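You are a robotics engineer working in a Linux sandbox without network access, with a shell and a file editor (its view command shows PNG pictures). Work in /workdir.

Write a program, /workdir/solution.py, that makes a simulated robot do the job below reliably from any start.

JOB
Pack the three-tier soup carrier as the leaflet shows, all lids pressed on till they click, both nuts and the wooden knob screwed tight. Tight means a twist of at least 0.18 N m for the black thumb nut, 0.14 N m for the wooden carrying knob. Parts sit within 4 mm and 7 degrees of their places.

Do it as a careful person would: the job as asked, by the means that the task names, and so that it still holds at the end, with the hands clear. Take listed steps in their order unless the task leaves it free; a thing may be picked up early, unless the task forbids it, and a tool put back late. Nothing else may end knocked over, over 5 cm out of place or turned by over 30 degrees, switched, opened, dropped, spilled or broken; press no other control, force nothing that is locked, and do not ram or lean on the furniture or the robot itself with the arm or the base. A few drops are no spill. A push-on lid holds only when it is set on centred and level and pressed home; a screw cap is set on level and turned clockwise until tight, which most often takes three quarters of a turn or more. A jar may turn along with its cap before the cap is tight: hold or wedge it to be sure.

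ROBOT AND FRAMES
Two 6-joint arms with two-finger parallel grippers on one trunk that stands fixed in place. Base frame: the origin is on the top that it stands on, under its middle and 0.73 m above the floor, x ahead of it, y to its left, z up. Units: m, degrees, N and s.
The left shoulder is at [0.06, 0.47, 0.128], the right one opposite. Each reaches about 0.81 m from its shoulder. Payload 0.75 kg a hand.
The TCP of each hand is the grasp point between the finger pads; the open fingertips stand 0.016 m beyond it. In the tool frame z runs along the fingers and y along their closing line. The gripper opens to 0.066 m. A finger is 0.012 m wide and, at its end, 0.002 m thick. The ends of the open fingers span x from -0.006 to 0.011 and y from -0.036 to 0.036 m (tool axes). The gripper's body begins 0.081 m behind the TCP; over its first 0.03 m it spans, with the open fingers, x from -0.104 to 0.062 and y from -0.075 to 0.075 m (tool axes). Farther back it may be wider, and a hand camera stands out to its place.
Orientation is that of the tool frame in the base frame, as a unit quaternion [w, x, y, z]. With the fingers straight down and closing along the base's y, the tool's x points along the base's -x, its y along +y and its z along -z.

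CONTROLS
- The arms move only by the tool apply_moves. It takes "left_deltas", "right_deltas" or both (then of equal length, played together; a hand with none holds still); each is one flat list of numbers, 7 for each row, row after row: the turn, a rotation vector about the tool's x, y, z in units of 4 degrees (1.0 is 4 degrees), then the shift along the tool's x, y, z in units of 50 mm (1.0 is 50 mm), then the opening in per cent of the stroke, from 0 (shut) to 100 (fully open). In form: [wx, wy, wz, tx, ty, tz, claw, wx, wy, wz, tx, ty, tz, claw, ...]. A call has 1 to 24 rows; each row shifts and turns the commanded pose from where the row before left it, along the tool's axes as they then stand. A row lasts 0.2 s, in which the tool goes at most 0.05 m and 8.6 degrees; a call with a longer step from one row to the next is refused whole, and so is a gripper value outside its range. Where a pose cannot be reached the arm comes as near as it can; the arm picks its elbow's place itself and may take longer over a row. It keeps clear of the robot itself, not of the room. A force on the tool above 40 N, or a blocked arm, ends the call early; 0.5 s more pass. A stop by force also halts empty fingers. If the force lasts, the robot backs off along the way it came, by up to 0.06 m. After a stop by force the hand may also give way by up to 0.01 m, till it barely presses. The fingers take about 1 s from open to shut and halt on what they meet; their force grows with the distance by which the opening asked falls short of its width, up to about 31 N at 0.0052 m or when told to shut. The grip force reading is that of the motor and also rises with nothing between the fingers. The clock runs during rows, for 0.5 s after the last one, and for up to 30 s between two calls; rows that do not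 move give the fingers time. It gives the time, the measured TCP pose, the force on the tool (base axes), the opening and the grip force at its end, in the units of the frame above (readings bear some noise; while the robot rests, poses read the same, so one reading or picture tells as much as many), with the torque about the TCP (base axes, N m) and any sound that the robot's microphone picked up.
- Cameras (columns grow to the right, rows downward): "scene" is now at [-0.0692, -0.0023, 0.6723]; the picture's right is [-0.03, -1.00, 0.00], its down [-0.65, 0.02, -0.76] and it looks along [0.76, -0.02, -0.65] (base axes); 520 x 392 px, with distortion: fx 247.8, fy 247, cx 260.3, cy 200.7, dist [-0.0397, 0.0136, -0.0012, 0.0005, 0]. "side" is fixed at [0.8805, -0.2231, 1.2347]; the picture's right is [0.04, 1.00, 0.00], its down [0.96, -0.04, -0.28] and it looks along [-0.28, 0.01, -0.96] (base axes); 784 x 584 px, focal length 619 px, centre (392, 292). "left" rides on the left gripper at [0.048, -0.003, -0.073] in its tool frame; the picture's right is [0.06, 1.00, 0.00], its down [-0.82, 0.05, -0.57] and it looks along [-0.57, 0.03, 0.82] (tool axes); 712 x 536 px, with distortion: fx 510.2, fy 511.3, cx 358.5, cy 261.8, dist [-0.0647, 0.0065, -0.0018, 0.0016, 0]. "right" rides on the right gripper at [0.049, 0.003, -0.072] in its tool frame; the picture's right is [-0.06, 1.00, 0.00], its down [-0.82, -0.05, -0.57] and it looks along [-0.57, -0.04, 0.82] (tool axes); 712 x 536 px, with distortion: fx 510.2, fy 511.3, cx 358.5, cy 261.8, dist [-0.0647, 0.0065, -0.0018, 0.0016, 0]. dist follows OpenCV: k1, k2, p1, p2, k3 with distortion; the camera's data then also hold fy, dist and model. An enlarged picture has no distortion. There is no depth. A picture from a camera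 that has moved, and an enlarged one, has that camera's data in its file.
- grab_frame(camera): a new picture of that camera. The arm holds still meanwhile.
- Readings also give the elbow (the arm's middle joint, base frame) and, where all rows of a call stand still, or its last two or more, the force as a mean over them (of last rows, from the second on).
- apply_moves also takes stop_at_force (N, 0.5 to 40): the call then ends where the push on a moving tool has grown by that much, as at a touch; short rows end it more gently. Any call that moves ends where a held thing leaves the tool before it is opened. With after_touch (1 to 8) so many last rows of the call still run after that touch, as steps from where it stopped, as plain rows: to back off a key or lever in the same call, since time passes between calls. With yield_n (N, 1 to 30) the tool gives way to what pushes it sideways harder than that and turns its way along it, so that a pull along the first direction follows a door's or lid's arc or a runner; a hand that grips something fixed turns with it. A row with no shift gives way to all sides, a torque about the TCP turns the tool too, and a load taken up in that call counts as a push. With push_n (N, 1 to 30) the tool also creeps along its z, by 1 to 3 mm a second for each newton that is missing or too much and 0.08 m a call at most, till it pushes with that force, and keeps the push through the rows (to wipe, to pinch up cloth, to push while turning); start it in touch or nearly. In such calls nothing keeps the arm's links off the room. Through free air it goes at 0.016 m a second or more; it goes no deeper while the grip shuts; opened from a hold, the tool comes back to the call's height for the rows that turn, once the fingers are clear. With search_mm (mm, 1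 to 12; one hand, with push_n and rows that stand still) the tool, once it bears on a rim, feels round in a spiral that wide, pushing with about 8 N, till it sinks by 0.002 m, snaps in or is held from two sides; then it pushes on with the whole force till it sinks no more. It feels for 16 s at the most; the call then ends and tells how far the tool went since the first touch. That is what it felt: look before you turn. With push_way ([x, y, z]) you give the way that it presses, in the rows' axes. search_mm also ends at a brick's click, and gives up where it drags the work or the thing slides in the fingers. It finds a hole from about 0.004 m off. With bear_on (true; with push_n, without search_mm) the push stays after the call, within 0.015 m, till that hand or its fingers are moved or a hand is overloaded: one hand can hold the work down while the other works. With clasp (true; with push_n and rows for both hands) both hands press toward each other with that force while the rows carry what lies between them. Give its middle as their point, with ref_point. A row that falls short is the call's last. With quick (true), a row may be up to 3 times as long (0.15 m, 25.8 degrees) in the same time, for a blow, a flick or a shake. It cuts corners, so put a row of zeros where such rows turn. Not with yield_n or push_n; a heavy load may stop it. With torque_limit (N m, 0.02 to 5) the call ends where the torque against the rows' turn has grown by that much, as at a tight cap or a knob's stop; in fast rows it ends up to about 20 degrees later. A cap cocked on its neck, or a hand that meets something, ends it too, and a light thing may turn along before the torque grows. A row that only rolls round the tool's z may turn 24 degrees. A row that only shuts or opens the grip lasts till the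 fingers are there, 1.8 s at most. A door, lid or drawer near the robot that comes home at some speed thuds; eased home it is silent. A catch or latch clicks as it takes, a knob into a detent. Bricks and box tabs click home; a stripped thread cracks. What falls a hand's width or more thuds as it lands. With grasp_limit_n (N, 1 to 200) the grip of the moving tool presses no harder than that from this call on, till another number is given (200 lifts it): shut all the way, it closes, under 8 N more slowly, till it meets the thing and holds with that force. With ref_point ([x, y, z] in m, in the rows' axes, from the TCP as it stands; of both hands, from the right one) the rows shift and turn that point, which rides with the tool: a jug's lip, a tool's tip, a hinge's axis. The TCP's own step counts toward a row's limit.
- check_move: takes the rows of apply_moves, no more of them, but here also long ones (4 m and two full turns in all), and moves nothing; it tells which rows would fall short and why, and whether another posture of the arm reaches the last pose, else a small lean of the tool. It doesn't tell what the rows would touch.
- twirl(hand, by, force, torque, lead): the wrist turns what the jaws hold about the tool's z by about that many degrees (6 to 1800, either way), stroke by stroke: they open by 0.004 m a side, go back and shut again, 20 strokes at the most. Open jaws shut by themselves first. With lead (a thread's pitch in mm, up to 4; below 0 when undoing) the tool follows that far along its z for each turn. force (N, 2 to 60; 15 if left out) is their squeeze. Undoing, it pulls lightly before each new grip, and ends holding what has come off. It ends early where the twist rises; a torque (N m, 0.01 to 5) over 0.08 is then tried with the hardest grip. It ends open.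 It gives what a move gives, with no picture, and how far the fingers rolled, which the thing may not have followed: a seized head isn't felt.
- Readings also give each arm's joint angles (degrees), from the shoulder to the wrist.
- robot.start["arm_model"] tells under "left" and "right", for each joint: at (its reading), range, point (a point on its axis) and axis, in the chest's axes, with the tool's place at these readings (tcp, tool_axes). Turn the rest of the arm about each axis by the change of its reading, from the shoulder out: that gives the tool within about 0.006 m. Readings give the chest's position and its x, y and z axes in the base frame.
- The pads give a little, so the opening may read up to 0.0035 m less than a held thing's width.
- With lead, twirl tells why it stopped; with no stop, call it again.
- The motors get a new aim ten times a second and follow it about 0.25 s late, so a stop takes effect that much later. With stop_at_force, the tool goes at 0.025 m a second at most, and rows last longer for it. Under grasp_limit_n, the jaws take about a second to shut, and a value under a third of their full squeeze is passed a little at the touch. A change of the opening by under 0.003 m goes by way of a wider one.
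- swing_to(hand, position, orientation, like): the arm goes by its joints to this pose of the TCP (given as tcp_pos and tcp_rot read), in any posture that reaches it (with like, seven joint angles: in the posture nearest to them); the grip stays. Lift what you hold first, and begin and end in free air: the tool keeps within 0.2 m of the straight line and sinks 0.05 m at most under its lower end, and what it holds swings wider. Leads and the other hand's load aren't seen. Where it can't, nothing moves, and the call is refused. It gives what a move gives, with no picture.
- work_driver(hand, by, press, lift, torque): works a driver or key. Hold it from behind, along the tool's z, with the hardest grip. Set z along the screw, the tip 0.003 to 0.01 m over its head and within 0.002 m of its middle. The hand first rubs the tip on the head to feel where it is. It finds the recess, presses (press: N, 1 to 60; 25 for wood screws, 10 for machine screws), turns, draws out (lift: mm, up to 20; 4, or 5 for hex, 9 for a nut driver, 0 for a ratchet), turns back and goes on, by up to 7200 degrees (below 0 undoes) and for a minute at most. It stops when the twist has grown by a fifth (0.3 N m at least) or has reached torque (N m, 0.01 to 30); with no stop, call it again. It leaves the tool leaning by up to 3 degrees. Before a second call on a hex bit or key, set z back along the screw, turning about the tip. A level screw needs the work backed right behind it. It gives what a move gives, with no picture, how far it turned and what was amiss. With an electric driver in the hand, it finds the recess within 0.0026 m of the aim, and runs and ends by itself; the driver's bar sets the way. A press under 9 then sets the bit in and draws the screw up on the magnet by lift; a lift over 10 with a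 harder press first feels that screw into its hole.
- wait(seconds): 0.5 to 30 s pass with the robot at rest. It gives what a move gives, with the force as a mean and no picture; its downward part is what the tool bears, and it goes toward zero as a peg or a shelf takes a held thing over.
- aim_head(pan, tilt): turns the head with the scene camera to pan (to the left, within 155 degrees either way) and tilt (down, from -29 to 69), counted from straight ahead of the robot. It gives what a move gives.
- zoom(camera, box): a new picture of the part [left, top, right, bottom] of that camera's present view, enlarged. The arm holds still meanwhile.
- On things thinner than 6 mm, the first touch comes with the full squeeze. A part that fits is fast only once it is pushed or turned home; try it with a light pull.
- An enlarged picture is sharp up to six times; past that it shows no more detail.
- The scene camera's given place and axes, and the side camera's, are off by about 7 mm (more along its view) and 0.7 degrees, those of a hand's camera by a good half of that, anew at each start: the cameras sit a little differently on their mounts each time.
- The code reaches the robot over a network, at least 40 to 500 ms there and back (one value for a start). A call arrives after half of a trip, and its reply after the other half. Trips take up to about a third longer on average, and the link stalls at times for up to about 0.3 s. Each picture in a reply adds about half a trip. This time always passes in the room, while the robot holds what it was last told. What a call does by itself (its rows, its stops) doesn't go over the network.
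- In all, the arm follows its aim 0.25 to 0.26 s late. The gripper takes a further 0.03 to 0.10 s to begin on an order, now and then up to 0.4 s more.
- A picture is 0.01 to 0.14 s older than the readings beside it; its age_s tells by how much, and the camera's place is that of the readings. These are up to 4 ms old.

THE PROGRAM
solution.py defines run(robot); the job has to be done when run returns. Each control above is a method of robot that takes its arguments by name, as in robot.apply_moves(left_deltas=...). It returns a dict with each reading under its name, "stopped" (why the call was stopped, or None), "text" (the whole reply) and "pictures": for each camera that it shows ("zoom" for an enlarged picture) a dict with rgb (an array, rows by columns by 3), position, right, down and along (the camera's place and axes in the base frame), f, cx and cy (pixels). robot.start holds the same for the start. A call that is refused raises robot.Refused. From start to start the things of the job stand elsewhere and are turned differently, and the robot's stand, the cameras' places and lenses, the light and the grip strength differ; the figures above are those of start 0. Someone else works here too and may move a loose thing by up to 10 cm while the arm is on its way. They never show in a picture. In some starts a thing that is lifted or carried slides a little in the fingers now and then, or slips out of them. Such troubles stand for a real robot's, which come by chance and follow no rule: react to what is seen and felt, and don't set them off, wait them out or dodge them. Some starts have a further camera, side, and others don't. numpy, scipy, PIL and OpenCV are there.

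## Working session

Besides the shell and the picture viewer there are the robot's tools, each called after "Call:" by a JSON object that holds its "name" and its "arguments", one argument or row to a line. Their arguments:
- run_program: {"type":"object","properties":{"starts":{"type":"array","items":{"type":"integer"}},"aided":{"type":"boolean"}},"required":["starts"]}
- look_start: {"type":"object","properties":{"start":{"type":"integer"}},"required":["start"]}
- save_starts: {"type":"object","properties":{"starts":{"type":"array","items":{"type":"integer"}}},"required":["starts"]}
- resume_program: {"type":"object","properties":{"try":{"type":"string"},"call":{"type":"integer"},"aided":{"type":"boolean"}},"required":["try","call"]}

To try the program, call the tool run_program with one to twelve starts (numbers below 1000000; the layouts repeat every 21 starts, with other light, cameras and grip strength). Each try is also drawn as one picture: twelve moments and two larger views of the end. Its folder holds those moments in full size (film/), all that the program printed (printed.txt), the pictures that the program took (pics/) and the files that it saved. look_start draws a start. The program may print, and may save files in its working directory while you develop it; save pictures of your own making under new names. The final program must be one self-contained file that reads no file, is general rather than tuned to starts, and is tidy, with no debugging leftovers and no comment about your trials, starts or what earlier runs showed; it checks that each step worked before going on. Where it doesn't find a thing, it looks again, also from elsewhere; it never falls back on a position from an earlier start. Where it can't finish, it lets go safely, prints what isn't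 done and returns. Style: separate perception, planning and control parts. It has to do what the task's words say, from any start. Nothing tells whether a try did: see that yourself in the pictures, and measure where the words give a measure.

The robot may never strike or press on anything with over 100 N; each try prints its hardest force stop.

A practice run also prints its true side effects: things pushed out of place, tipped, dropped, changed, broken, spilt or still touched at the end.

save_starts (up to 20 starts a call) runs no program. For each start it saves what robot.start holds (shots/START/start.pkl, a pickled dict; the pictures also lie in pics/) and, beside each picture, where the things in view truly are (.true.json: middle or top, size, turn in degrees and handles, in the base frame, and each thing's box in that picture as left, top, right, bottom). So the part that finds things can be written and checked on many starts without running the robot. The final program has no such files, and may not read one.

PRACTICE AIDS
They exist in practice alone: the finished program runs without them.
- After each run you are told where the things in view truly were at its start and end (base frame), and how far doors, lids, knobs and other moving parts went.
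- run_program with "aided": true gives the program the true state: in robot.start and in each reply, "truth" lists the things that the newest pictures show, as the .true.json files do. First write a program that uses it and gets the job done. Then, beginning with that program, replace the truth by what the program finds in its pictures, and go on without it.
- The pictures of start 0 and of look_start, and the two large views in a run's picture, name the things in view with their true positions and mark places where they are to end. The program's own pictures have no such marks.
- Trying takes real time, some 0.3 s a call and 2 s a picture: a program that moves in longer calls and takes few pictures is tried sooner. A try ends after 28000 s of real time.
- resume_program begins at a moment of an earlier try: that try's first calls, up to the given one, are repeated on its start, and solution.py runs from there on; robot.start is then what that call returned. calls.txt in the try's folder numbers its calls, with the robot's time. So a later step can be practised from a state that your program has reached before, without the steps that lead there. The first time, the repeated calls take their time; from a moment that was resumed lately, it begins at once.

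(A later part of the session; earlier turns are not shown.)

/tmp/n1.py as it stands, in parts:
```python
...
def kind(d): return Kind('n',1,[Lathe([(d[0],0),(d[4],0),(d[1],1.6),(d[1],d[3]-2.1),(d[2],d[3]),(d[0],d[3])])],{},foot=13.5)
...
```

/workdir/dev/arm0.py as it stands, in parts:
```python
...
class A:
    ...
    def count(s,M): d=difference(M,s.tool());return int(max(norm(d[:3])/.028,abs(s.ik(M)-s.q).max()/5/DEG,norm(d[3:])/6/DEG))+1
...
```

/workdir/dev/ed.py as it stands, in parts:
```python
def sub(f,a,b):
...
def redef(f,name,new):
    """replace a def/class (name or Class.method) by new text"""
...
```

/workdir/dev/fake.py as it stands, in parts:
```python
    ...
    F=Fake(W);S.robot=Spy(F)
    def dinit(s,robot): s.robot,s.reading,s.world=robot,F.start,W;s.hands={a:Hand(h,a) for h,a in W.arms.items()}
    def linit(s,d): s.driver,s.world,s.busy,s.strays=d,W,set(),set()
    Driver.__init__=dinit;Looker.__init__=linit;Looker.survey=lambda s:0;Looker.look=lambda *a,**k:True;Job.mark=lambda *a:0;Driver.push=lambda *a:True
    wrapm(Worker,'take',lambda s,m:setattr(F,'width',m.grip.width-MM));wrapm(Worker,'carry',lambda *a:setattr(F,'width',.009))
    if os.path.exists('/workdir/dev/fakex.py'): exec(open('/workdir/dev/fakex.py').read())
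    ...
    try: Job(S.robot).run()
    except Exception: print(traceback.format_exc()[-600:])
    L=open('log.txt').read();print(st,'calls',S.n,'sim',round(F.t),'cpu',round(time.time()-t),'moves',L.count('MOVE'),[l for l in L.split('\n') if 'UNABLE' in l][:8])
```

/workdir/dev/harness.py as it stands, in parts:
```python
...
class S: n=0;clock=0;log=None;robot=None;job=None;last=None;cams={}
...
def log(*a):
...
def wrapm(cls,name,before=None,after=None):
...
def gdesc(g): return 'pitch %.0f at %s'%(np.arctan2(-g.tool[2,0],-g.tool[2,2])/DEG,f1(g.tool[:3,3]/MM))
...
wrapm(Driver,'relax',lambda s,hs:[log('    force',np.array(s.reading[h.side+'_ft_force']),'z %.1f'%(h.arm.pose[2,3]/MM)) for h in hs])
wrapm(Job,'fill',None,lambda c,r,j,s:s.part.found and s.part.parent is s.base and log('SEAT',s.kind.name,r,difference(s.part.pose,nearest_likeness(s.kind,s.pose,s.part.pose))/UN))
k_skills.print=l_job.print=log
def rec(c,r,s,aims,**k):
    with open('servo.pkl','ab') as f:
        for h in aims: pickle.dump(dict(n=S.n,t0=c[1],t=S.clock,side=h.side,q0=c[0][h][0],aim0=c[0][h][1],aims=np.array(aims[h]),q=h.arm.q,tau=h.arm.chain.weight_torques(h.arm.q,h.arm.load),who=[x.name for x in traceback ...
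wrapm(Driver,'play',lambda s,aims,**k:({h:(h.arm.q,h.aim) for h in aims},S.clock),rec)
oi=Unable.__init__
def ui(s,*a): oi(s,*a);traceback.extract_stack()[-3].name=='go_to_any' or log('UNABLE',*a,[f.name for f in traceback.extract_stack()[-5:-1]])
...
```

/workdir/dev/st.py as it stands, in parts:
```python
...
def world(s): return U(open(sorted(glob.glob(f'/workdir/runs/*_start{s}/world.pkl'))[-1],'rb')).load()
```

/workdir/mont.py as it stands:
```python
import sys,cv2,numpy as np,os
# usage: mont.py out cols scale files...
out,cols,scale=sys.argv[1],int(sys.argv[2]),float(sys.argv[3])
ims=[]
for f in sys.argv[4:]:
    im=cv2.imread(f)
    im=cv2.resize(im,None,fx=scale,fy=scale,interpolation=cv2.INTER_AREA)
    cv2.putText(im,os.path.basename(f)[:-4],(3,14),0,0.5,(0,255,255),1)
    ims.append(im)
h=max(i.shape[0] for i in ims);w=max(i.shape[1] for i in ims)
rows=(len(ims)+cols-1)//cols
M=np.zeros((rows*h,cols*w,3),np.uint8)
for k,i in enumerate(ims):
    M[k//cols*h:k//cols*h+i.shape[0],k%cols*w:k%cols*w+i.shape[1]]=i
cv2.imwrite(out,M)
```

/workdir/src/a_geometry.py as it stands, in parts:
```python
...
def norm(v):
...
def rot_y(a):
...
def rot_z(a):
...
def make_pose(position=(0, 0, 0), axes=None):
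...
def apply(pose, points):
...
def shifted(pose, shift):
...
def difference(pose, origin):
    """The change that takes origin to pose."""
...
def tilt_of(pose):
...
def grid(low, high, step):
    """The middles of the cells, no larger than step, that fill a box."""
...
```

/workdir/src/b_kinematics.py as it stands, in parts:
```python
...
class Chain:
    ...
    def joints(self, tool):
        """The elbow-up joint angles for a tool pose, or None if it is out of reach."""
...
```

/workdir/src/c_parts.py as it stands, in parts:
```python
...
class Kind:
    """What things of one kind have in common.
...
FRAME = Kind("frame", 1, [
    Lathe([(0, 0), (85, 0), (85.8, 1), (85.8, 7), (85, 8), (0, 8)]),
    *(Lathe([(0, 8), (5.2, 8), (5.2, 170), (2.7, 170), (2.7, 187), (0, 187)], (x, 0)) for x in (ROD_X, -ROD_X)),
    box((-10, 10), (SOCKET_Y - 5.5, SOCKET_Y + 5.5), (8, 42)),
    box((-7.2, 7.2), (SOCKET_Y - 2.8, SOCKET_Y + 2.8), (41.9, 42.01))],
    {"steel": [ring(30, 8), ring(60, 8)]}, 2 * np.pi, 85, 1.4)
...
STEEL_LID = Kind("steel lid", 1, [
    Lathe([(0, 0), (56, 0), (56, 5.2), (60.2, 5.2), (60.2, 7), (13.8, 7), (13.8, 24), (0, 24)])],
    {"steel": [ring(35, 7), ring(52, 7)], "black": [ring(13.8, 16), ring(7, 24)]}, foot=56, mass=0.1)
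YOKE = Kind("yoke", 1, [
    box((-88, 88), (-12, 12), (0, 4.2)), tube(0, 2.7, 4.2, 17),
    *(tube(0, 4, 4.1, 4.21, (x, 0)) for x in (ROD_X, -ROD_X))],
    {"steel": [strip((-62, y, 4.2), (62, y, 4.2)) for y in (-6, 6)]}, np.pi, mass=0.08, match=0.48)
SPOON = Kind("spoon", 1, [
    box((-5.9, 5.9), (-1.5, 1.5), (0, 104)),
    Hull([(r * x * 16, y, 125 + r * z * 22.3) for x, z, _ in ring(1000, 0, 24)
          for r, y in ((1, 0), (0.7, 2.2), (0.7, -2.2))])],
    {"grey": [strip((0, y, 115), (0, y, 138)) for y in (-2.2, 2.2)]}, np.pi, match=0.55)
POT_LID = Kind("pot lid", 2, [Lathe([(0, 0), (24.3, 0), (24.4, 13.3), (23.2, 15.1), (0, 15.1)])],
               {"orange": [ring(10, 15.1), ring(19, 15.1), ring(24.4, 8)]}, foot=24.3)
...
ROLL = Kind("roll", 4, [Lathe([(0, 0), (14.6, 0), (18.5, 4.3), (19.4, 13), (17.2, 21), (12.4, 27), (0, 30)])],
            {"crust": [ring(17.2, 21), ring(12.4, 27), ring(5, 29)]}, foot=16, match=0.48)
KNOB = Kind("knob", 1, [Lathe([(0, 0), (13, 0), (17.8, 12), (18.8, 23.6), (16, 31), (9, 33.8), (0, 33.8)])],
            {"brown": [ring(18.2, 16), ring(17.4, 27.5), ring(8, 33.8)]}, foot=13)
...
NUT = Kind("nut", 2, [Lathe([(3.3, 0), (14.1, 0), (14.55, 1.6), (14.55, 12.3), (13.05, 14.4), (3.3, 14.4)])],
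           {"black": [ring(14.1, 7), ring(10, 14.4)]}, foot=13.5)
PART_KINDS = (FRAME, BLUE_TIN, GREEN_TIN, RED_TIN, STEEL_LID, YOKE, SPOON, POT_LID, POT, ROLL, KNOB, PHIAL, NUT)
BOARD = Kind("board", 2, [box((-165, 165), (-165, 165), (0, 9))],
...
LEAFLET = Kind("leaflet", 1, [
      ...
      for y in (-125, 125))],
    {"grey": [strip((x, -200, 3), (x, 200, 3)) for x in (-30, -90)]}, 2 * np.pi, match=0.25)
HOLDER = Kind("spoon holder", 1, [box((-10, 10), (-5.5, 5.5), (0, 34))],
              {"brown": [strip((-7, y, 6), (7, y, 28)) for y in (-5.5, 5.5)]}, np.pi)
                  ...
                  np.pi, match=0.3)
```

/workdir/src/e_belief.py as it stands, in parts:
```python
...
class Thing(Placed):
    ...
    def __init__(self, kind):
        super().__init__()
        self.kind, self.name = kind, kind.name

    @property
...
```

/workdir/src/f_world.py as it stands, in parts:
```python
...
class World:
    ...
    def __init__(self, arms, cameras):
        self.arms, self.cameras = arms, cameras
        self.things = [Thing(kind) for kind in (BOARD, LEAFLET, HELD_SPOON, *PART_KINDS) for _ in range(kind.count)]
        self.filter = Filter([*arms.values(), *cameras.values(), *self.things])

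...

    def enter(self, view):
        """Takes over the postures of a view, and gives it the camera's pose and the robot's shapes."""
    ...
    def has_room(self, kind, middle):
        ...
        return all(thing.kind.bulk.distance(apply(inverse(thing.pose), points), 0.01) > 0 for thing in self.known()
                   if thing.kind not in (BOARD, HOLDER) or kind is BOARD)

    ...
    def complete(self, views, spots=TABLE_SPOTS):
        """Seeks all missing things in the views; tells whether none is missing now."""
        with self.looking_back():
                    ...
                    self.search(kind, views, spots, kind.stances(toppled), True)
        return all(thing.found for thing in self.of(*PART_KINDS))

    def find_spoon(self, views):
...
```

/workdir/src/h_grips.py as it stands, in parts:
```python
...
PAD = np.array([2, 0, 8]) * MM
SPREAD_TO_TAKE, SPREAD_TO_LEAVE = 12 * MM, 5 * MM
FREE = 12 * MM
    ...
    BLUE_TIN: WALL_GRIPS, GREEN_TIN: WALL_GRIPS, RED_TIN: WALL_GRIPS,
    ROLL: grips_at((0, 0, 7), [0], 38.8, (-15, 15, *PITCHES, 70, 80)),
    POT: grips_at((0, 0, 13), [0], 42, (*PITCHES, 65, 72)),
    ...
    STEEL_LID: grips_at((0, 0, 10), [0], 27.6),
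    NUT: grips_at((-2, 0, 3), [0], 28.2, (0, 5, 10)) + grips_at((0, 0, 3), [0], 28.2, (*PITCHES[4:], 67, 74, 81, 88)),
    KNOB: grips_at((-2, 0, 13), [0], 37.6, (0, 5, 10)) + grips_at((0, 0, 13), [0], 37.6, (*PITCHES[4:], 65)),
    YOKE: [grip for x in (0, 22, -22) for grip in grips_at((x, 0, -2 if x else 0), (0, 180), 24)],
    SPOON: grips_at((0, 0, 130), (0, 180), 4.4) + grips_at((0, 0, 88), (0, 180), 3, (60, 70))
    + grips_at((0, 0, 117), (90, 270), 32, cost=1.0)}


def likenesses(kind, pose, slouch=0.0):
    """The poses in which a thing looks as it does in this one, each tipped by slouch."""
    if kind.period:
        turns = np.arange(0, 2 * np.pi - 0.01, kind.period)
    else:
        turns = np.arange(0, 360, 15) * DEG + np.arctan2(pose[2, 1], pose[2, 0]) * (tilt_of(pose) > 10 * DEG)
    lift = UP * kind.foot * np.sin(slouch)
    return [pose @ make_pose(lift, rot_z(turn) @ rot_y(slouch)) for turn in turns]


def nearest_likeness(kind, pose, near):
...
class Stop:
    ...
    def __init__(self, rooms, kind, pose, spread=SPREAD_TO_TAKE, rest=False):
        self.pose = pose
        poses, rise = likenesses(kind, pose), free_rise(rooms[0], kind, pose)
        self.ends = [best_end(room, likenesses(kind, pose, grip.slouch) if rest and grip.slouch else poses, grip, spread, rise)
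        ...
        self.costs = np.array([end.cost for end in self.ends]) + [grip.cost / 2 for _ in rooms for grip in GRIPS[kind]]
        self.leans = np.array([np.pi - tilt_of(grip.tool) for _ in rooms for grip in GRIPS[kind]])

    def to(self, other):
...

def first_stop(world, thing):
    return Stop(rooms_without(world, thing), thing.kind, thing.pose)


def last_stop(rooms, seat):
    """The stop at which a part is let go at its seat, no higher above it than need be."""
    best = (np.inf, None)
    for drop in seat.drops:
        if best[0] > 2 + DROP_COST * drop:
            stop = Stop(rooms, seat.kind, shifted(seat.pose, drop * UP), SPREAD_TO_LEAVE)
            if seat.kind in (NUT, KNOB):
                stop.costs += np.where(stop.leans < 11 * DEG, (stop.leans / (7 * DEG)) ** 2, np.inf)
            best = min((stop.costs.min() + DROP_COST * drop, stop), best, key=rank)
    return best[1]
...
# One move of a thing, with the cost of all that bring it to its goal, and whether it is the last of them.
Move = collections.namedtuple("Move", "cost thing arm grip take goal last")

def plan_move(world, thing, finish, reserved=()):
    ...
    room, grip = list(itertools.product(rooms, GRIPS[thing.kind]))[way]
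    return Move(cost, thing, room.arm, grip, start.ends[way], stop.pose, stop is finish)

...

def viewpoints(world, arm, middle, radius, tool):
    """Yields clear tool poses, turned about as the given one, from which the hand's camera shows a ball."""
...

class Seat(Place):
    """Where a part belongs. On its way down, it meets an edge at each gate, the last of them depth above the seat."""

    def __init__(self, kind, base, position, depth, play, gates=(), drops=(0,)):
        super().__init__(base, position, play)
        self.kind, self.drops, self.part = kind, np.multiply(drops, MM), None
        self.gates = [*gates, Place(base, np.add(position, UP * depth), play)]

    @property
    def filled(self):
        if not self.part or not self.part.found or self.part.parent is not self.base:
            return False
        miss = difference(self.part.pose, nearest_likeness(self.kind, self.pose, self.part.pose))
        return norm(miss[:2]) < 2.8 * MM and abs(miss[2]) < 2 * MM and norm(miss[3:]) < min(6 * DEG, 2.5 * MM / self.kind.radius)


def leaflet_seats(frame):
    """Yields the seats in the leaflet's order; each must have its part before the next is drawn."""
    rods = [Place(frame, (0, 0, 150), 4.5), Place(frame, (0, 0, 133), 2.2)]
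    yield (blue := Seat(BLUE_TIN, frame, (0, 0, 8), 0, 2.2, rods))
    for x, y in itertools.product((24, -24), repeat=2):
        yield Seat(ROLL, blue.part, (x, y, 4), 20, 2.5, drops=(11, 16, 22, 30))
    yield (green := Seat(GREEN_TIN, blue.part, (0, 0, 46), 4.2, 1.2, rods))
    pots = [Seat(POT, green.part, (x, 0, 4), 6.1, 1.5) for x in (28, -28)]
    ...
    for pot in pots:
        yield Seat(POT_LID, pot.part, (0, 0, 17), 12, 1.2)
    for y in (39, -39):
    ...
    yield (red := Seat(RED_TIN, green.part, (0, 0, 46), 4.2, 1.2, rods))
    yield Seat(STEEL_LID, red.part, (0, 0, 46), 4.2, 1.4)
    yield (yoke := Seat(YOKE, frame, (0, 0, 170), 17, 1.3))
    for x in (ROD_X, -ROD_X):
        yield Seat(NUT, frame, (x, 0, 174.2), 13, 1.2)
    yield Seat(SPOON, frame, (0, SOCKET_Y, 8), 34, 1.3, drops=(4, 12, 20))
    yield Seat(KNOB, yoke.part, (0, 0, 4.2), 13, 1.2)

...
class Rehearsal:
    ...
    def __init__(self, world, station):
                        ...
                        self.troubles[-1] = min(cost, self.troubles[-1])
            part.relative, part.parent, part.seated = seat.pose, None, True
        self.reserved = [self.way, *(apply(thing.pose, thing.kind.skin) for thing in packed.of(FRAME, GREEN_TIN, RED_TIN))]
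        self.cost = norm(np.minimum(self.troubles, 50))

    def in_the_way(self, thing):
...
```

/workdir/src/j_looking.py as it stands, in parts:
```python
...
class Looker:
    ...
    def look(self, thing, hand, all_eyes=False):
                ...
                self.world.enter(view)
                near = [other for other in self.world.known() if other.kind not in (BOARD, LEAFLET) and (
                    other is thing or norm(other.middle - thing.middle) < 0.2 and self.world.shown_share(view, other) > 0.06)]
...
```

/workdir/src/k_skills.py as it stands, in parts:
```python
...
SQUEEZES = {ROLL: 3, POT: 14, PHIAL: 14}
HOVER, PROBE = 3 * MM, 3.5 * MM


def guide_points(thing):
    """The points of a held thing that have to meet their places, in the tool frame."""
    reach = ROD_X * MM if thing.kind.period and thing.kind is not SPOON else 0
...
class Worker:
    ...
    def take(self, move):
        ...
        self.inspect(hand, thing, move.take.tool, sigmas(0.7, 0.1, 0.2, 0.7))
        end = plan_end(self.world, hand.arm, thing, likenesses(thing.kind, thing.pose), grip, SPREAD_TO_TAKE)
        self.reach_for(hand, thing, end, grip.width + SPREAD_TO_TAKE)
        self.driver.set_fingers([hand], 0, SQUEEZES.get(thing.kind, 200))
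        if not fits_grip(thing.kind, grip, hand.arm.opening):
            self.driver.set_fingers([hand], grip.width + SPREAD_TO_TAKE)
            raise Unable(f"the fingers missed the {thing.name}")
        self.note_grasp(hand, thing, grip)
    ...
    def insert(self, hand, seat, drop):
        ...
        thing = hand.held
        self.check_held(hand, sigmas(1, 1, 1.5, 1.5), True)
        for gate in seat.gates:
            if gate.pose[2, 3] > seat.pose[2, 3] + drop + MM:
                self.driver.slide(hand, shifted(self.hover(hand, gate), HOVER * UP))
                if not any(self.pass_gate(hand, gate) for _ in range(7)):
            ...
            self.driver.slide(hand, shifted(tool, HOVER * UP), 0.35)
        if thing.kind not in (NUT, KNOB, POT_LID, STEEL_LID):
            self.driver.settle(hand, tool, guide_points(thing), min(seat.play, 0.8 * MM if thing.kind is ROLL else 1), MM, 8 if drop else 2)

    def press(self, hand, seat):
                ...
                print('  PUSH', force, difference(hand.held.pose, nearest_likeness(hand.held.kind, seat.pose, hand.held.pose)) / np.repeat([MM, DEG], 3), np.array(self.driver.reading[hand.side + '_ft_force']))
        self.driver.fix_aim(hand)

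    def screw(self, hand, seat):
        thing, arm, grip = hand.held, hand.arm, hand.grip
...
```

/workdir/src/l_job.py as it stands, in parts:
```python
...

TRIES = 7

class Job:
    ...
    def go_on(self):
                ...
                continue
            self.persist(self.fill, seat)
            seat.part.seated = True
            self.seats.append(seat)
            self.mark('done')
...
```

View /workdir/v/a.png

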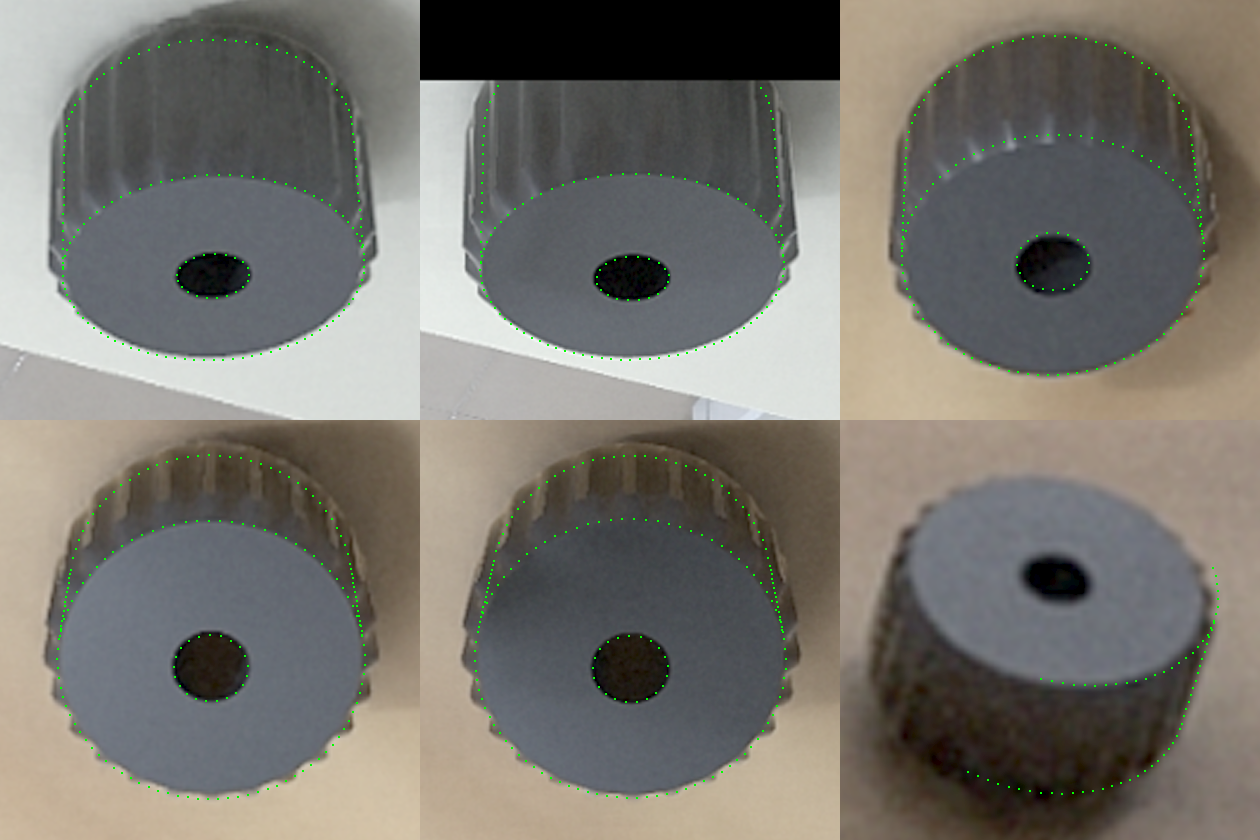

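```bash
cd /workdir && python mont.py v/a.png 2 0.8 runs/028_start15/ov/{122,129,130,156}.jpg
```

```text
(no output)
```

View /workdir/v/a.png

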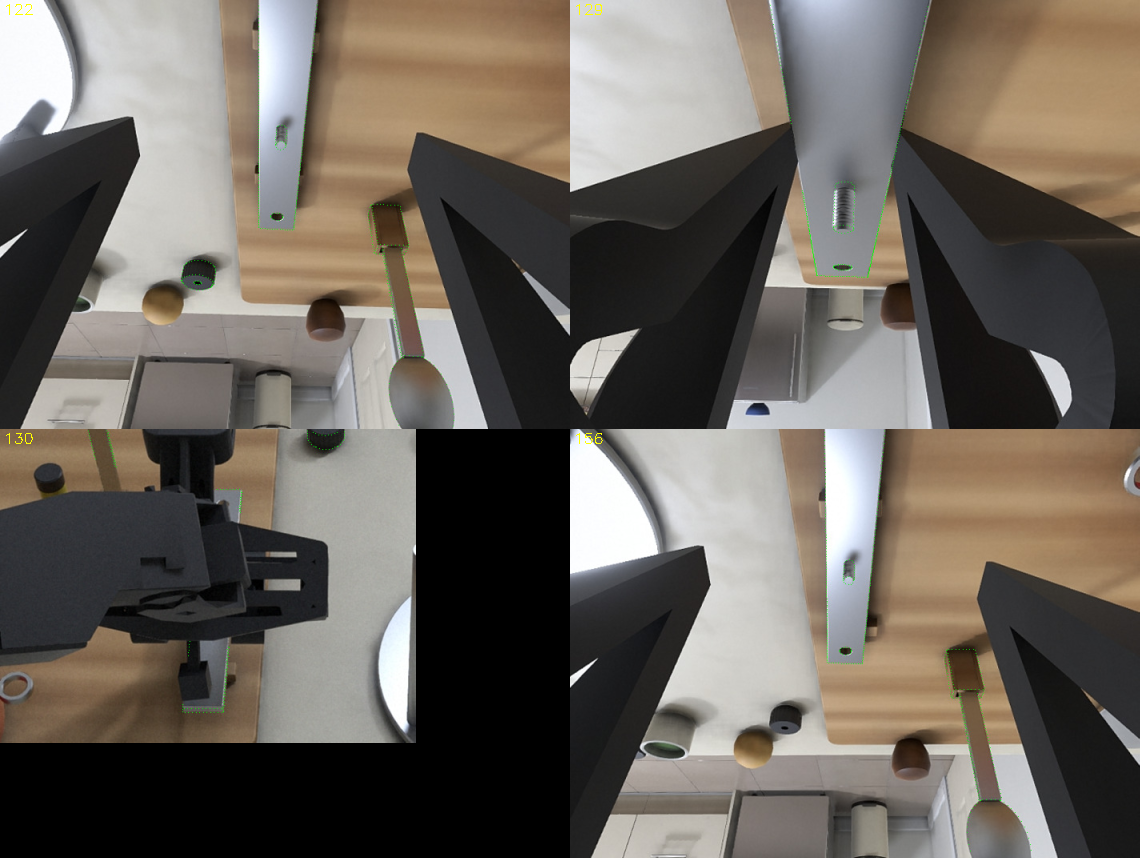

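```bash
cd /workdir && cat > /tmp/e2.py <<'EOF'
from ed import *
# rests
sub('c','HOLDER = Kind("spoon holder", 1, [box','RESTS = Kind("yoke rests", 1, [box((x - 6, x + 6), (-15.5, 15.5), (-8, 0)) for x in (46, -46)], {})\nHOLDER = Kind("spoon holder", 1, [box')
sub('f','(BOARD, LEAFLET, HELD_SPOON, *PART_KINDS)','(BOARD, LEAFLET, RESTS, HELD_SPOON, *PART_KINDS)')
sub('f','if thing.kind not in (BOARD, HOLDER) or kind is BOARD)','if thing.kind not in (BOARD, HOLDER, RESTS) or kind is BOARD)')
sub('f','''        return all(thing.found for thing in self.of(*PART_KINDS))
''','''        rests, yoke = self.of(RESTS, YOKE)
        if yoke.found and not rests.found:
            rests.relative = yoke.pose
''')
sub('f','"""Seeks all missing things in the views; tells whether none is missing now."""','"""Seeks all missing things in the views. The yoke\'s rests lie where it is first seen."""')
sub('j','other.kind not in (BOARD, LEAFLET) and (','other.kind not in (BOARD, LEAFLET, RESTS) and (')
sub('j','''            self.driver.fix_aim(hand)
            self.driver.slide(hand, shifted(hand.arm.pose, UP * max(LOOKOUT_HEIGHT - hand.arm.pose[2, 3], 0.005)))
''','''            self.driver.lift(hand, LOOKOUT_HEIGHT)
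''')
redef('j','Looker.find_again','''
    def seek(self, thing):
        """Seeks a thing all over the table."""
        self.world.complete(self.tour() + self.tiles())
        if not thing.found:
            raise Unable(f"the {thing.name} is nowhere to be seen")

    def find_again(self, thing):
        """Seeks a thing that is not where it was believed to be: near there at first, and then everywhere."""
        middle = thing.middle * [1, 1, 0]
        thing.relative, thing.parent, thing.seated = None, None, False
        self.strays.discard(thing)
        views, spots = [], middle[:2] + grid([-1.5] * 2, [1.5] * 2, 1) * SEARCH_CELL
        for hand in sorted(self.driver.hands.values(), key=lambda hand: norm(hand.arm.chain.shoulder - middle)):
            self.use(hand)
            if self.go_to_any(hand, lookouts_on(hand, middle[:2])):
                views += [self.picture(self.world.cameras[hand.side]), self.close_up(self.head, middle, 0.2)]
                self.world.complete(views, spots)
                if thing.found:
                    return
        self.seek(thing)
''')
sub('e','''        self.kind, self.name = kind, kind.name
''','''        self.kind, self.name, self.grips_tried = kind, kind.name, []
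''')
# grips
sub('h','''    ROLL: grips_at((0, 0, 7), [0], 38.8, (-15, 15, *PITCHES, 70, 80)),''','''    ROLL: grips_at((0, 0, 7), [0], 38.8, (-15, 15, *PITCHES, 70, 80)) + grips_at((0, 0, 15), [0], 38, cost=2.0),''')
sub('h','''    NUT: grips_at((-2, 0, 3), [0], 28.2, (0, 5, 10)) + grips_at((0, 0, 3), [0], 28.2, (*PITCHES[4:], 67, 74, 81, 88)),
    KNOB: grips_at((-2, 0, 13), [0], 37.6, (0, 5, 10)) + grips_at((0, 0, 13), [0], 37.6, (*PITCHES[4:], 65)),
    YOKE: [grip for x in (0, 22, -22) for grip in grips_at((x, 0, -2 if x else 0), (0, 180), 24)],
''','''    NUT: grips_at((0, 0, 3), [0], 29, (*PITCHES, 67, 74, 81, 88)),
    KNOB: grips_at((0, 0, 13), [0], 37.6, (*PITCHES, 65)),
    YOKE: [grip for x, z in ((0, 0), (22, -2), (-22, -2), (12, 1.2), (-12, 1.2))
           for grip in grips_at((x, 0, z), (0, 180), 24, PITCHES[2::1 + (z > 0)], max(z, 0))],
''')
sub('h','''    + grips_at((0, 0, 117), (90, 270), 32, cost=1.0)}
''','''    + grips_at((0, 0, 117), (90, 270), 32, cost=1.0)}


def twisting_grips(height, depth, width):
    """Grips whose axis of roll meets a round thing's axis at a height, and at a depth beyond the TCP (millimetres)."""
    return [Grip(make_pose(UP * (height + 4 * np.sin(pitch)) * MM, rot_y(np.pi - pitch)) @ make_pose(-UP * depth * MM),
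                 width * MM, pitch / (8 * DEG), 0) for pitch in np.arange(0, 43, 3) * DEG]


# Lids are pressed with the shut fingertips; nuts and the knob are turned by the wrist.
FASTENING_GRIPS = {NUT: twisting_grips(8.5, 11, 29), KNOB: twisting_grips(21, 6, 37.6),
                   **{kind: grips_at((-2, 0, kind.height / MM + 4), [0], 0, PITCHES[2:]) for kind in (POT_LID, STEEL_LID)}}
''')
sub('h','''        self.pose = pose
        poses, rise''','''        self.pose, self.spread = pose, spread
        poses, rise''')
sub('h','''        self.leans = np.array([np.pi - tilt_of(grip.tool) for _ in rooms for grip in GRIPS[kind]])
''','')
sub('h','''            if seat.kind in (NUT, KNOB):
                stop.costs += np.where(stop.leans < 11 * DEG, (stop.leans / (7 * DEG)) ** 2, np.inf)
''','')
redef('h','first_stop','''
def first_stop(world, thing):
    """The stop at which a thing is taken, with the fingers less wide apart if there is no room otherwise."""
    rooms = rooms_without(world, thing)
    stop = Stop(rooms, thing.kind, thing.pose)
    if stop.costs.min() > 5:
        narrow = Stop(rooms, thing.kind, thing.pose, SPREAD_TO_LEAVE)
        narrow.costs += 1.5
        stop = min(stop, narrow, key=lambda option: option.costs.min())
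    np.add.at(stop.costs, thing.grips_tried, 0.6)
    return stop
''')
sub('h','''Move = collections.namedtuple("Move", "cost thing arm grip take goal last")''','''Move = collections.namedtuple("Move", "cost thing way arm grip take spread goal last")''')
sub('h','''Move(cost, thing, room.arm, grip, start.ends[way], stop.pose, stop is finish)''','''Move(cost, thing, way, room.arm, grip, start.ends[way], start.spread, stop.pose, stop is finish)''')
sub('h','def viewpoints(world','''def best_fastening(world, kind, pose):
    """The cost, arm, grip and end with which a part at a pose is best pressed or turned home."""
    best = (np.inf, None, None, NO_END)
    for grip, room in itertools.product(FASTENING_GRIPS[kind], rooms_without(world, None)):
        if grip.cost < best[0]:
            end = best_end(room, likenesses(kind, pose), grip, SPREAD_TO_TWIST * bool(grip.width), 0.012)
            best = min(best, (end.cost + grip.cost, room.arm, grip, end), key=rank)
    return best


def stroke_range(room, tool, opening, most_slant):
    """How far the open hand can roll back and on from a tool pose, with the fingers' closing line about level."""
    ends = []
    for way in (-1, 1):
        for angle in way * np.arange(10, 161, 5) * DEG:
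            q = room.arm.joints(rolled := tool @ make_pose(axes=rot_z(angle)))
            if q is None or abs(q[5]) > 160 * DEG or abs(rolled[2, 1]) > most_slant or room.around_hand(rolled, opening)[2] < 8 * MM:
                break
        ends.append(angle - way * 5 * DEG)
    return ends


def viewpoints(world''')
sub('h','SPREAD_TO_TAKE, SPREAD_TO_LEAVE = 12 * MM, 5 * MM','SPREAD_TO_TAKE, SPREAD_TO_LEAVE, SPREAD_TO_TWIST = 12 * MM, 5 * MM, 18 * MM')
redef('h','Seat','''
class Seat(Place):
    """Where a part belongs.

    On its way down, it meets an edge at each gate, the last of them depth above the seat.
    It is let go at one of the drops, and stands proud by so much until it is pressed or screwed home.
    """

    def __init__(self, kind, base, position, depth, play, gates=(), drops=(), proud=0):
        super().__init__(base, position, play)
        self.kind, self.drops, self.proud = kind, np.multiply(drops or [proud], MM), proud * MM
        self.gates = [*gates, Place(base, np.add(position, UP * depth), play)]
        self.part, self.tolerance = None, 2.8 * MM

    def holds_part(self, proud=0.0):
        """Tells whether the part is believed to be in its seat, or at the most so far above."""
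        if not self.part or not self.part.found or self.part.parent is not self.base:
            return False
        right = nearest_likeness(self.kind, self.pose, self.part.pose)
        miss = difference(self.part.pose, right)
        heights = (apply(self.part.pose, self.kind.surface) - apply(right, self.kind.surface))[:, 2]
        return norm(miss[:2]) < self.tolerance and heights.max() < proud + self.tolerance and norm(miss[3:]) < (12 if proud else 6) * DEG
''')
sub('h','(0, 0, 17), 12, 1.2)','(0, 0, 17), 12, 1.2, proud=5)')
sub('h','(0, 0, 46), 4.2, 1.4)','(0, 0, 46), 4.2, 1.4, proud=2)')
sub('h','(0, 0, 170), 17, 1.3))','(0, 0, 171), 16, 1.3))')
sub('h','(x, 0, 174.2), 13, 1.2)','(x, 0, 175.2), 12, 1.2, proud=5.5)')
sub('h','(0, 0, 4.2), 13, 1.2)','(0, 0, 4.2), 13, 1.2, proud=5.5)')
sub('h','''            part.relative, part.parent, part.seated = seat.pose, None, True
''','''            part.relative, part.parent, part.seated = seat.pose, None, True
            if seat.kind in (NUT, KNOB):
                self.troubles.append(best_fastening(packed, seat.kind, finish.pose)[0])
''')
# skills
sub('k','''        end = plan_end(self.world, hand.arm, thing, likenesses(thing.kind, thing.pose), grip, SPREAD_TO_TAKE)
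        self.reach_for(hand, thing, end, grip.width + SPREAD_TO_TAKE)
''','''        thing.grips_tried.append(move.way)
        end = plan_end(self.world, hand.arm, thing, likenesses(thing.kind, thing.pose), grip, move.spread)
        self.reach_for(hand, thing, end, grip.width + move.spread)
''')
sub('k','''            self.driver.set_fingers([hand], grip.width + SPREAD_TO_TAKE)
            raise Unable(f"the fingers missed''','''            self.driver.set_fingers([hand], grip.width + move.spread)
            raise Unable(f"the fingers missed''')
sub('k','''        self.check_held(hand, sigmas(1, 1, 1.5, 1.5), True)
        for gate''','''        self.check_held(hand, sigmas(1, 1, 1.5, 1.5), True)
        if any(seat.base.rides_on(stray) for stray in self.looker.strays):
            raise Unable("the carrier is not where it was")
        for gate''')
sub('k','''        if thing.kind not in (NUT, KNOB, POT_LID, STEEL_LID):
            self.driver.settle''','''        if seat.proud:
            self.lower(hand, seat, seat.proud - 0.5 * MM)
        else:
            self.driver.settle''')
redef('k','Worker.press','''
    def approach(self, thing):
        """Brings a hand to where it can press or turn a part home; returns it with its grip and end."""
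        cost, arm, grip, end = best_fastening(self.world, thing.kind, thing.pose)
        if cost == np.inf:
            raise Unable(f"no hand can fasten the {thing.name}")
        hand = self.hands[arm]
        if hand not in self.looker.busy:
            self.looker.use(hand)
            self.inspect(hand, thing, end.tool, sigmas(0.3, 0.3, 0.3, 0.3))
        hand.opening = grip.width + SPREAD_TO_TWIST if grip.width else 4 * MM
        self.driver.travel(hand, shifted(end.tool, end.rise * UP))
        self.driver.slide(hand, end.tool)
        return hand, grip, end

    def withdraw(self, hand, end, seat):
        """Takes the hand off a part that it has fastened, and looks how that sits."""
        self.driver.lift(hand, end.tool[2, 3] + end.rise)
        self.filter.loosen(self.world.of(FRAME)[0], sigmas(0.5, 0.01, 0.01, 0.3))
        self.inspect(hand, seat.part, end.tool, sigmas(1, 1.5, 1.5, 1), True)

    def press(self, seat):
        """Presses a lid with the fingertips, ever harder until it clicks."""
        lid, clicks = seat.part, self.driver.clicks
        hand, _, end = self.approach(lid)
        self.driver.settle(hand, end.tool, [TIP], 1.2 * MM)
        self.driver.sink(hand, 5 * MM)
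        for force in PRESSING_FORCES:
            if self.driver.clicks == clicks:
                self.driver.push(hand, force)
        if self.driver.clicks > clicks:
            lid.relative = make_pose([*lid.relative[:2, 3], seat.relative[2, 3]])
        self.driver.fix_aim(hand)
        self.withdraw(hand, end, seat)
''')
redef('k','Worker.screw','''
    def stroke(self, hand, thing, grip, tool, span, squeeze, torque, pace):
        """Grips a screwed part anew, turns it over a span of the wrist's roll or up to a torque, and lets go.

        Returns how far the wrist rolled, and whether it was the torque that stopped it.
        """
        start = tool @ make_pose(axes=rot_z(span[0]))
        if (q := hand.arm.joints(start)) is None:
            raise Unable("the place is out of reach")
        self.driver.roll(hand, q[5] - hand.arm.q[5], 20 * DEG)
        self.driver.settle(hand, start, [PAD], MM)
        self.driver.set_fingers([hand], 0, squeeze)
        gripped, before = fits_grip(thing.kind, grip, hand.arm.opening), hand.arm.q[5]
        if gripped:
            self.driver.sink(hand, MM)
            stopped = self.driver.roll(hand, min(span[1] - span[0], (MOST_ROWS - 1) * pace), pace, torque_limit=torque)
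        self.driver.set_fingers([hand], grip.width + SPREAD_TO_TWIST)
        if not gripped:
            raise Unable(f"the fingers missed the {thing.name}")
        if stopped:
            self.driver.fix_aim(hand)
        return hand.arm.q[5] - before, "torque" in (stopped or "")

    def screw(self, seat):
        """Runs a nut or the knob down with a light grip and tightens it with a hard one; tells whether it is tight."""
        thing = seat.part
        hand, grip, end = self.approach(thing)
        offset, room = end.tool[:3, 3] - thing.pose[:3, 3], Room(self.world, hand.arm)
        drag = np.sin(tilt_of(end.tool)) * SLANT_DRAG
        turned = stops = 0
        while stops < 3 and turned < 1.6 * THREAD_TURN:
            tool = make_pose(thing.pose[:3, 3] + offset, end.tool[:3, :3])
            span = stroke_range(room, tool, hand.opening, 0.1 if turned < np.pi or stops else 0.25)
            if stops or turned > 1.25 * THREAD_TURN:
                effort = (200, TIGHTENING_TORQUES[thing.kind] + 2 * drag, (2 if stops else 8) * DEG)
            else:
                effort = (14, 0.1 + drag, 13.5 * DEG)
            rolled, stopped = self.stroke(hand, thing, grip, tool, np.clip(span, -25 * DEG, 25 * DEG) if stops else span, *effort)
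            turned, stops = turned + max(rolled, 10 * DEG), (stops + 1) * stopped
            self.filter.loosen(self.world.of(FRAME)[0], sigmas(0.6, 0.01, 0.01, 0.4))
            self.check_standing(hand, thing, sigmas(0.2, 0.7, 0.7, 0.1))
        self.driver.roll(hand, hand.arm.joints(end.tool)[5] - hand.arm.q[5], 20 * DEG)
        self.withdraw(hand, end, seat)
        return seat.holds_part()
''')
sub('k','HOVER, PROBE = 3 * MM, 3.5 * MM','''HOVER, PROBE = 3 * MM, 3.5 * MM
PRESSING_FORCES = (10, 15, 20, 25, 29, 32)
TIGHTENING_TORQUES = {NUT: 0.27, KNOB: 0.22}
THREAD_TURN = 6.1 * 2 * np.pi
SLANT_DRAG = 0.15''')
redef('l','Job.fill','''
    def choose_part(self, kind):
        """A loose part of a kind, if possible one that is easy to take."""
        if not loose(self.world, kind):
            self.worker.looker.seek(next(thing for thing in self.world.of(kind) if not thing.found))
        things = loose(self.world, kind)
        return next((thing for thing in things[:-1] if first_stop(self.world, thing).costs.min() < 5), things[-1])

    def bring(self, seat):
        """Makes one move of a part toward its seat."""
        thing = seat.part = seat.part if seat.part and seat.part.found else self.choose_part(seat.kind)
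        move = plan_move(self.world, thing, last_stop(rooms_without(self.world, thing), seat))
        drop = move.goal[2, 3] - seat.pose[2, 3]
        hand = self.worker.take(move)
        end = self.worker.bring_over(hand, move)
        if move.last:
            self.worker.insert(hand, seat, drop)
            self.worker.let_go(hand, end, shifted(seat.pose, seat.proud * UP), seat.base)
        else:
            self.worker.put_down(hand, end)

    def fill(self, seat, clicks):
        """Does the next thing that a seat needs; tells whether it needs no more."""
        clicked = seat.kind in (POT_LID, STEEL_LID) and self.worker.driver.clicks > clicks
        if clicked or not seat.proud and seat.holds_part():
            return True
        if not seat.holds_part(seat.proud):
            if seat.part and seat.part.parent is seat.base:
                seat.tolerance = min(seat.tolerance + 0.4 * MM, 3.8 * MM)
            self.bring(seat)
        elif seat.kind in (NUT, KNOB):
            return self.worker.screw(seat)
        else:
            self.worker.press(seat)
        return False
''')
sub('l','''            self.persist(self.fill, seat)
            seat.part.seated = True
''','''            self.persist(self.fill, seat, self.worker.driver.clicks)
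            self.world.note_seated(seat.part, seat.relative)
''')
sub('l','TRIES = 7','TRIES = 12')
sub('f','''    def enter(self, view):''','''    def note_seated(self, thing, relative):
        """A part in its seat is level with what it rests on, and at a known height over that."""
        thing.seated = True
        if thing.kind not in (ROLL, SPOON):
            change = np.r_[relative[2, 3] - thing.relative[2, 3], np.cross(thing.relative[:3, 2], UP)[:2]]
            self.filter.measure(np.eye(self.filter.size)[thing.slots][2:5], change, sigmas(0, 0.5, 0.2, 0)[2:5])

    def enter(self, view):''')
H='/workdir/dev/harness.py'
sub(H,"wrapm(Job,'fill',None,lambda c,r,j,s:s.part.found and","wrapm(Driver,'push',None,lambda c,r,s,h,f:log('    push',f,apply(h.arm.pose,TIP)/MM,'F',np.array(s.reading[h.side+'_ft_force'])))\nwrapm(Worker,'approach',None,lambda c,r,s,t:log('FASTEN',t.name,r[0].side,gdesc(r[1]),'cost %.1f'%r[2].cost,t.pose[:3,3]/MM))\nwrapm(Worker,'stroke',None,lambda c,r,s,h,t,g,tool,span,*e:log('  stroke',np.array(span)/DEG,e[0],'%.2f'%e[1],'-> %.0f'%(r[0]/DEG),r[1],t.relative[:3,3]/MM,S.job.frame.pose[:2,3]/MM))\nwrapm(Job,'fill',None,lambda c,r,j,s,k:s.part.found and")
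sub(H,"""def rec(c,r""","""def rec_(c,r""")
sub(H,"wrapm(Driver,'play',lambda s,aims,**k:({h:(h.arm.q,h.aim) for h in aims},S.clock),rec)\n","")
EOF
./py /tmp/e2.py && grep -h "torque" runs/028_start1*/log.txt | head -3; grep -c "left the tool" runs/028_start1*/log.txt; grep -h "SCREW start" runs/028*/log.txt | cut -c1-100
```

```text
422 731s TEXT apply_moves ['stopped in row 13 (right hand): the torque grew by the amount asked; the commanded pose is now the measured one']
426 737s TEXT apply_moves ['stopped in row 6 (right hand): the torque grew by the amount asked; the commanded pose is now the measured one']
429 741s TEXT apply_moves ['stopped in row 4 (right hand): the torque grew by the amount asked; the commanded pose is now the measured one']
runs/028_start12/log.txt:0
runs/028_start14/log.txt:0
runs/028_start15/log.txt:2
runs/028_start17/log.txt:0
runs/028_start18/log.txt:0
260 472s   SCREW start q6 -3 [0.1 0.7 8.4 -0.6 0.8 -0.0] tool [-0.2 0.1 28.2] F [-4.9 -6.9 1.6] T -0
377 651s   SCREW start q6 -33 [-12.8 9.5 4.9 -1.2 1.2 -0.0] tool [-12.8 9.0 26.5] F [-9.4 -12.8 -4.6
```

```bash
cd /workdir && cat > /tmp/e3.py <<'EOF'
from ed import *
F='/workdir/dev/fake.py'
sub(F,"s.robot,s.reading,s.world=robot,F.start,W;","s.robot,s.reading,s.world,s.clicks=robot,F.start,W,0;")
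sub(F,"Driver.push=lambda *a:True","Driver.push=lambda s,*a:setattr(s,'clicks',s.clicks+1)")
sub(F,"""    wrapm(Worker,'take',lambda""","""    if st==sys.argv[1]:
      os_=Worker.stroke
      def stroke(s,h,t,g,*a):
        F.width=g.width-MM;r=os_(s,h,t,g,*a);t.turned=getattr(t,'turned',0)+r[0];t.relative[2,3]-=r[0]/THREAD_TURN*.0055*(t.turned<THREAD_TURN);return r[0],t.turned>THREAD_TURN
      Worker.stroke=stroke
    for t in W.things: t.grips_tried=[]
    wrapm(Worker,'take',lambda""")
sub(F,"'moves',L.count('MOVE'),","'moves',L.count('MOVE'),'strokes',L.count('stroke '),re.findall(r'FASTEN \\w+ (\\w)\\w+ pitch (\\d+)',L),")
sub(F,"[l for l in L.split('\\n') if 'UNABLE' in l][:8]","list({l.split('UNABLE')[1]:0 for l in L.split('\\n') if 'UNABLE' in l})[:5]")
sub(F,"    except Exception: print","    except Unable as e: print(st,'GAVE UP',e)\n    except Exception: print")
EOF
./py /tmp/e3.py; ls runs/*/world.pkl | sed 's/.*start//;s/.world.pkl//' | sort -un | tr '\n' ' '; ls dev/fakex.py; (./py dev/fake.py 3 & ./py dev/fake.py 12; wait)
```

```text
0 1 2 3 5 8 9 10 12 14 15 18 ~^^^^^^^^^^^^
  File "/workdir/dev/harness.py", line 45, in f
    if after: after(c,r,*a,**k)
              ~~~~~^^^^^^^^^^^^
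  File "/workdir/dev/harness.py", line 69, in <lambda>
    wrapm(Worker,'stroke',None,lambda c,r,s,h,t,g,tool,span,*e:log('  stroke',np.array(span)/DEG,e[0],'%.2f'%e[1],'-> %.0f'%(r[0]/DEG),r[1],t.relative[:3,3]/MM,S.job.frame.pose[:2,3]/MM))
                                                                                                                                                                ^^^^^^^^^^^
AttributeError: 'NoneType' object has no attribute 'frame'

3 calls 385 sim 944 cpu 35 moves 22 strokes 0 [('r', '9')] []
~^^^^^^^^^^^^
  File "/workdir/dev/harness.py", line 45, in f
    if after: after(c,r,*a,**k)
              ~~~~~^^^^^^^^^^^^
  File "/workdir/dev/harness.py", line 69, in <lambda>
    wrapm(Worker,'stroke',None,lambda c,r,s,h,t,g,tool,span,*e:log('  stroke',np.array(span)/DEG,e[0],'%.2f'%e[1],'-> %.0f'%(r[0]/DEG),r[1],t.relative[:3,3]/MM,S.job.frame.pose[:2,3]/MM))
                                                                                                                                                                ^^^^^^^^^^^
AttributeError: 'NoneType' object has no attribute 'frame'

12 calls 402 sim 998 cpu 38 moves 23 strokes 0 [('r', '9')] []ls: cannot access 'dev/fakex.py': No such file or directory
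```

```bash
cd /workdir && sed -i 's/S.job.frame.pose/s.world.of(FRAME)[0].pose/' dev/harness.py; (./py dev/fake.py 3 0 5 & ./py dev/fake.py 12 1 14; wait)
```

```text
3 calls 613 sim 1472 cpu 37 moves 25 strokes 33 [('r', '9'), ('r', '0'), ('r', '6')] []
0 calls 600 sim 1464 cpu 37 moves 24 strokes 32 [('r', '9'), ('r', '0'), ('r', '3')] []
5 calls 631 sim 1452 cpu 37 moves 25 strokes 37 [('l', '6'), ('r', '12'), ('r', '12')] [" there is no clear way ['inspect', 'go_to_any', 'travel', 'route']"]
12 calls 647 sim 1561 cpu 45 moves 27 strokes 34 [('r', '9'), ('r', '0'), ('r', '9')] []
1 calls 583 sim 1426 cpu 31 moves 23 strokes 31 [('r', '6'), ('r', '0'), ('r', '3')] []
14 calls 642 sim 1586 cpu 47 moves 27 strokes 32 [('l', '0'), ('l', '9'), ('l', '0')] []
```

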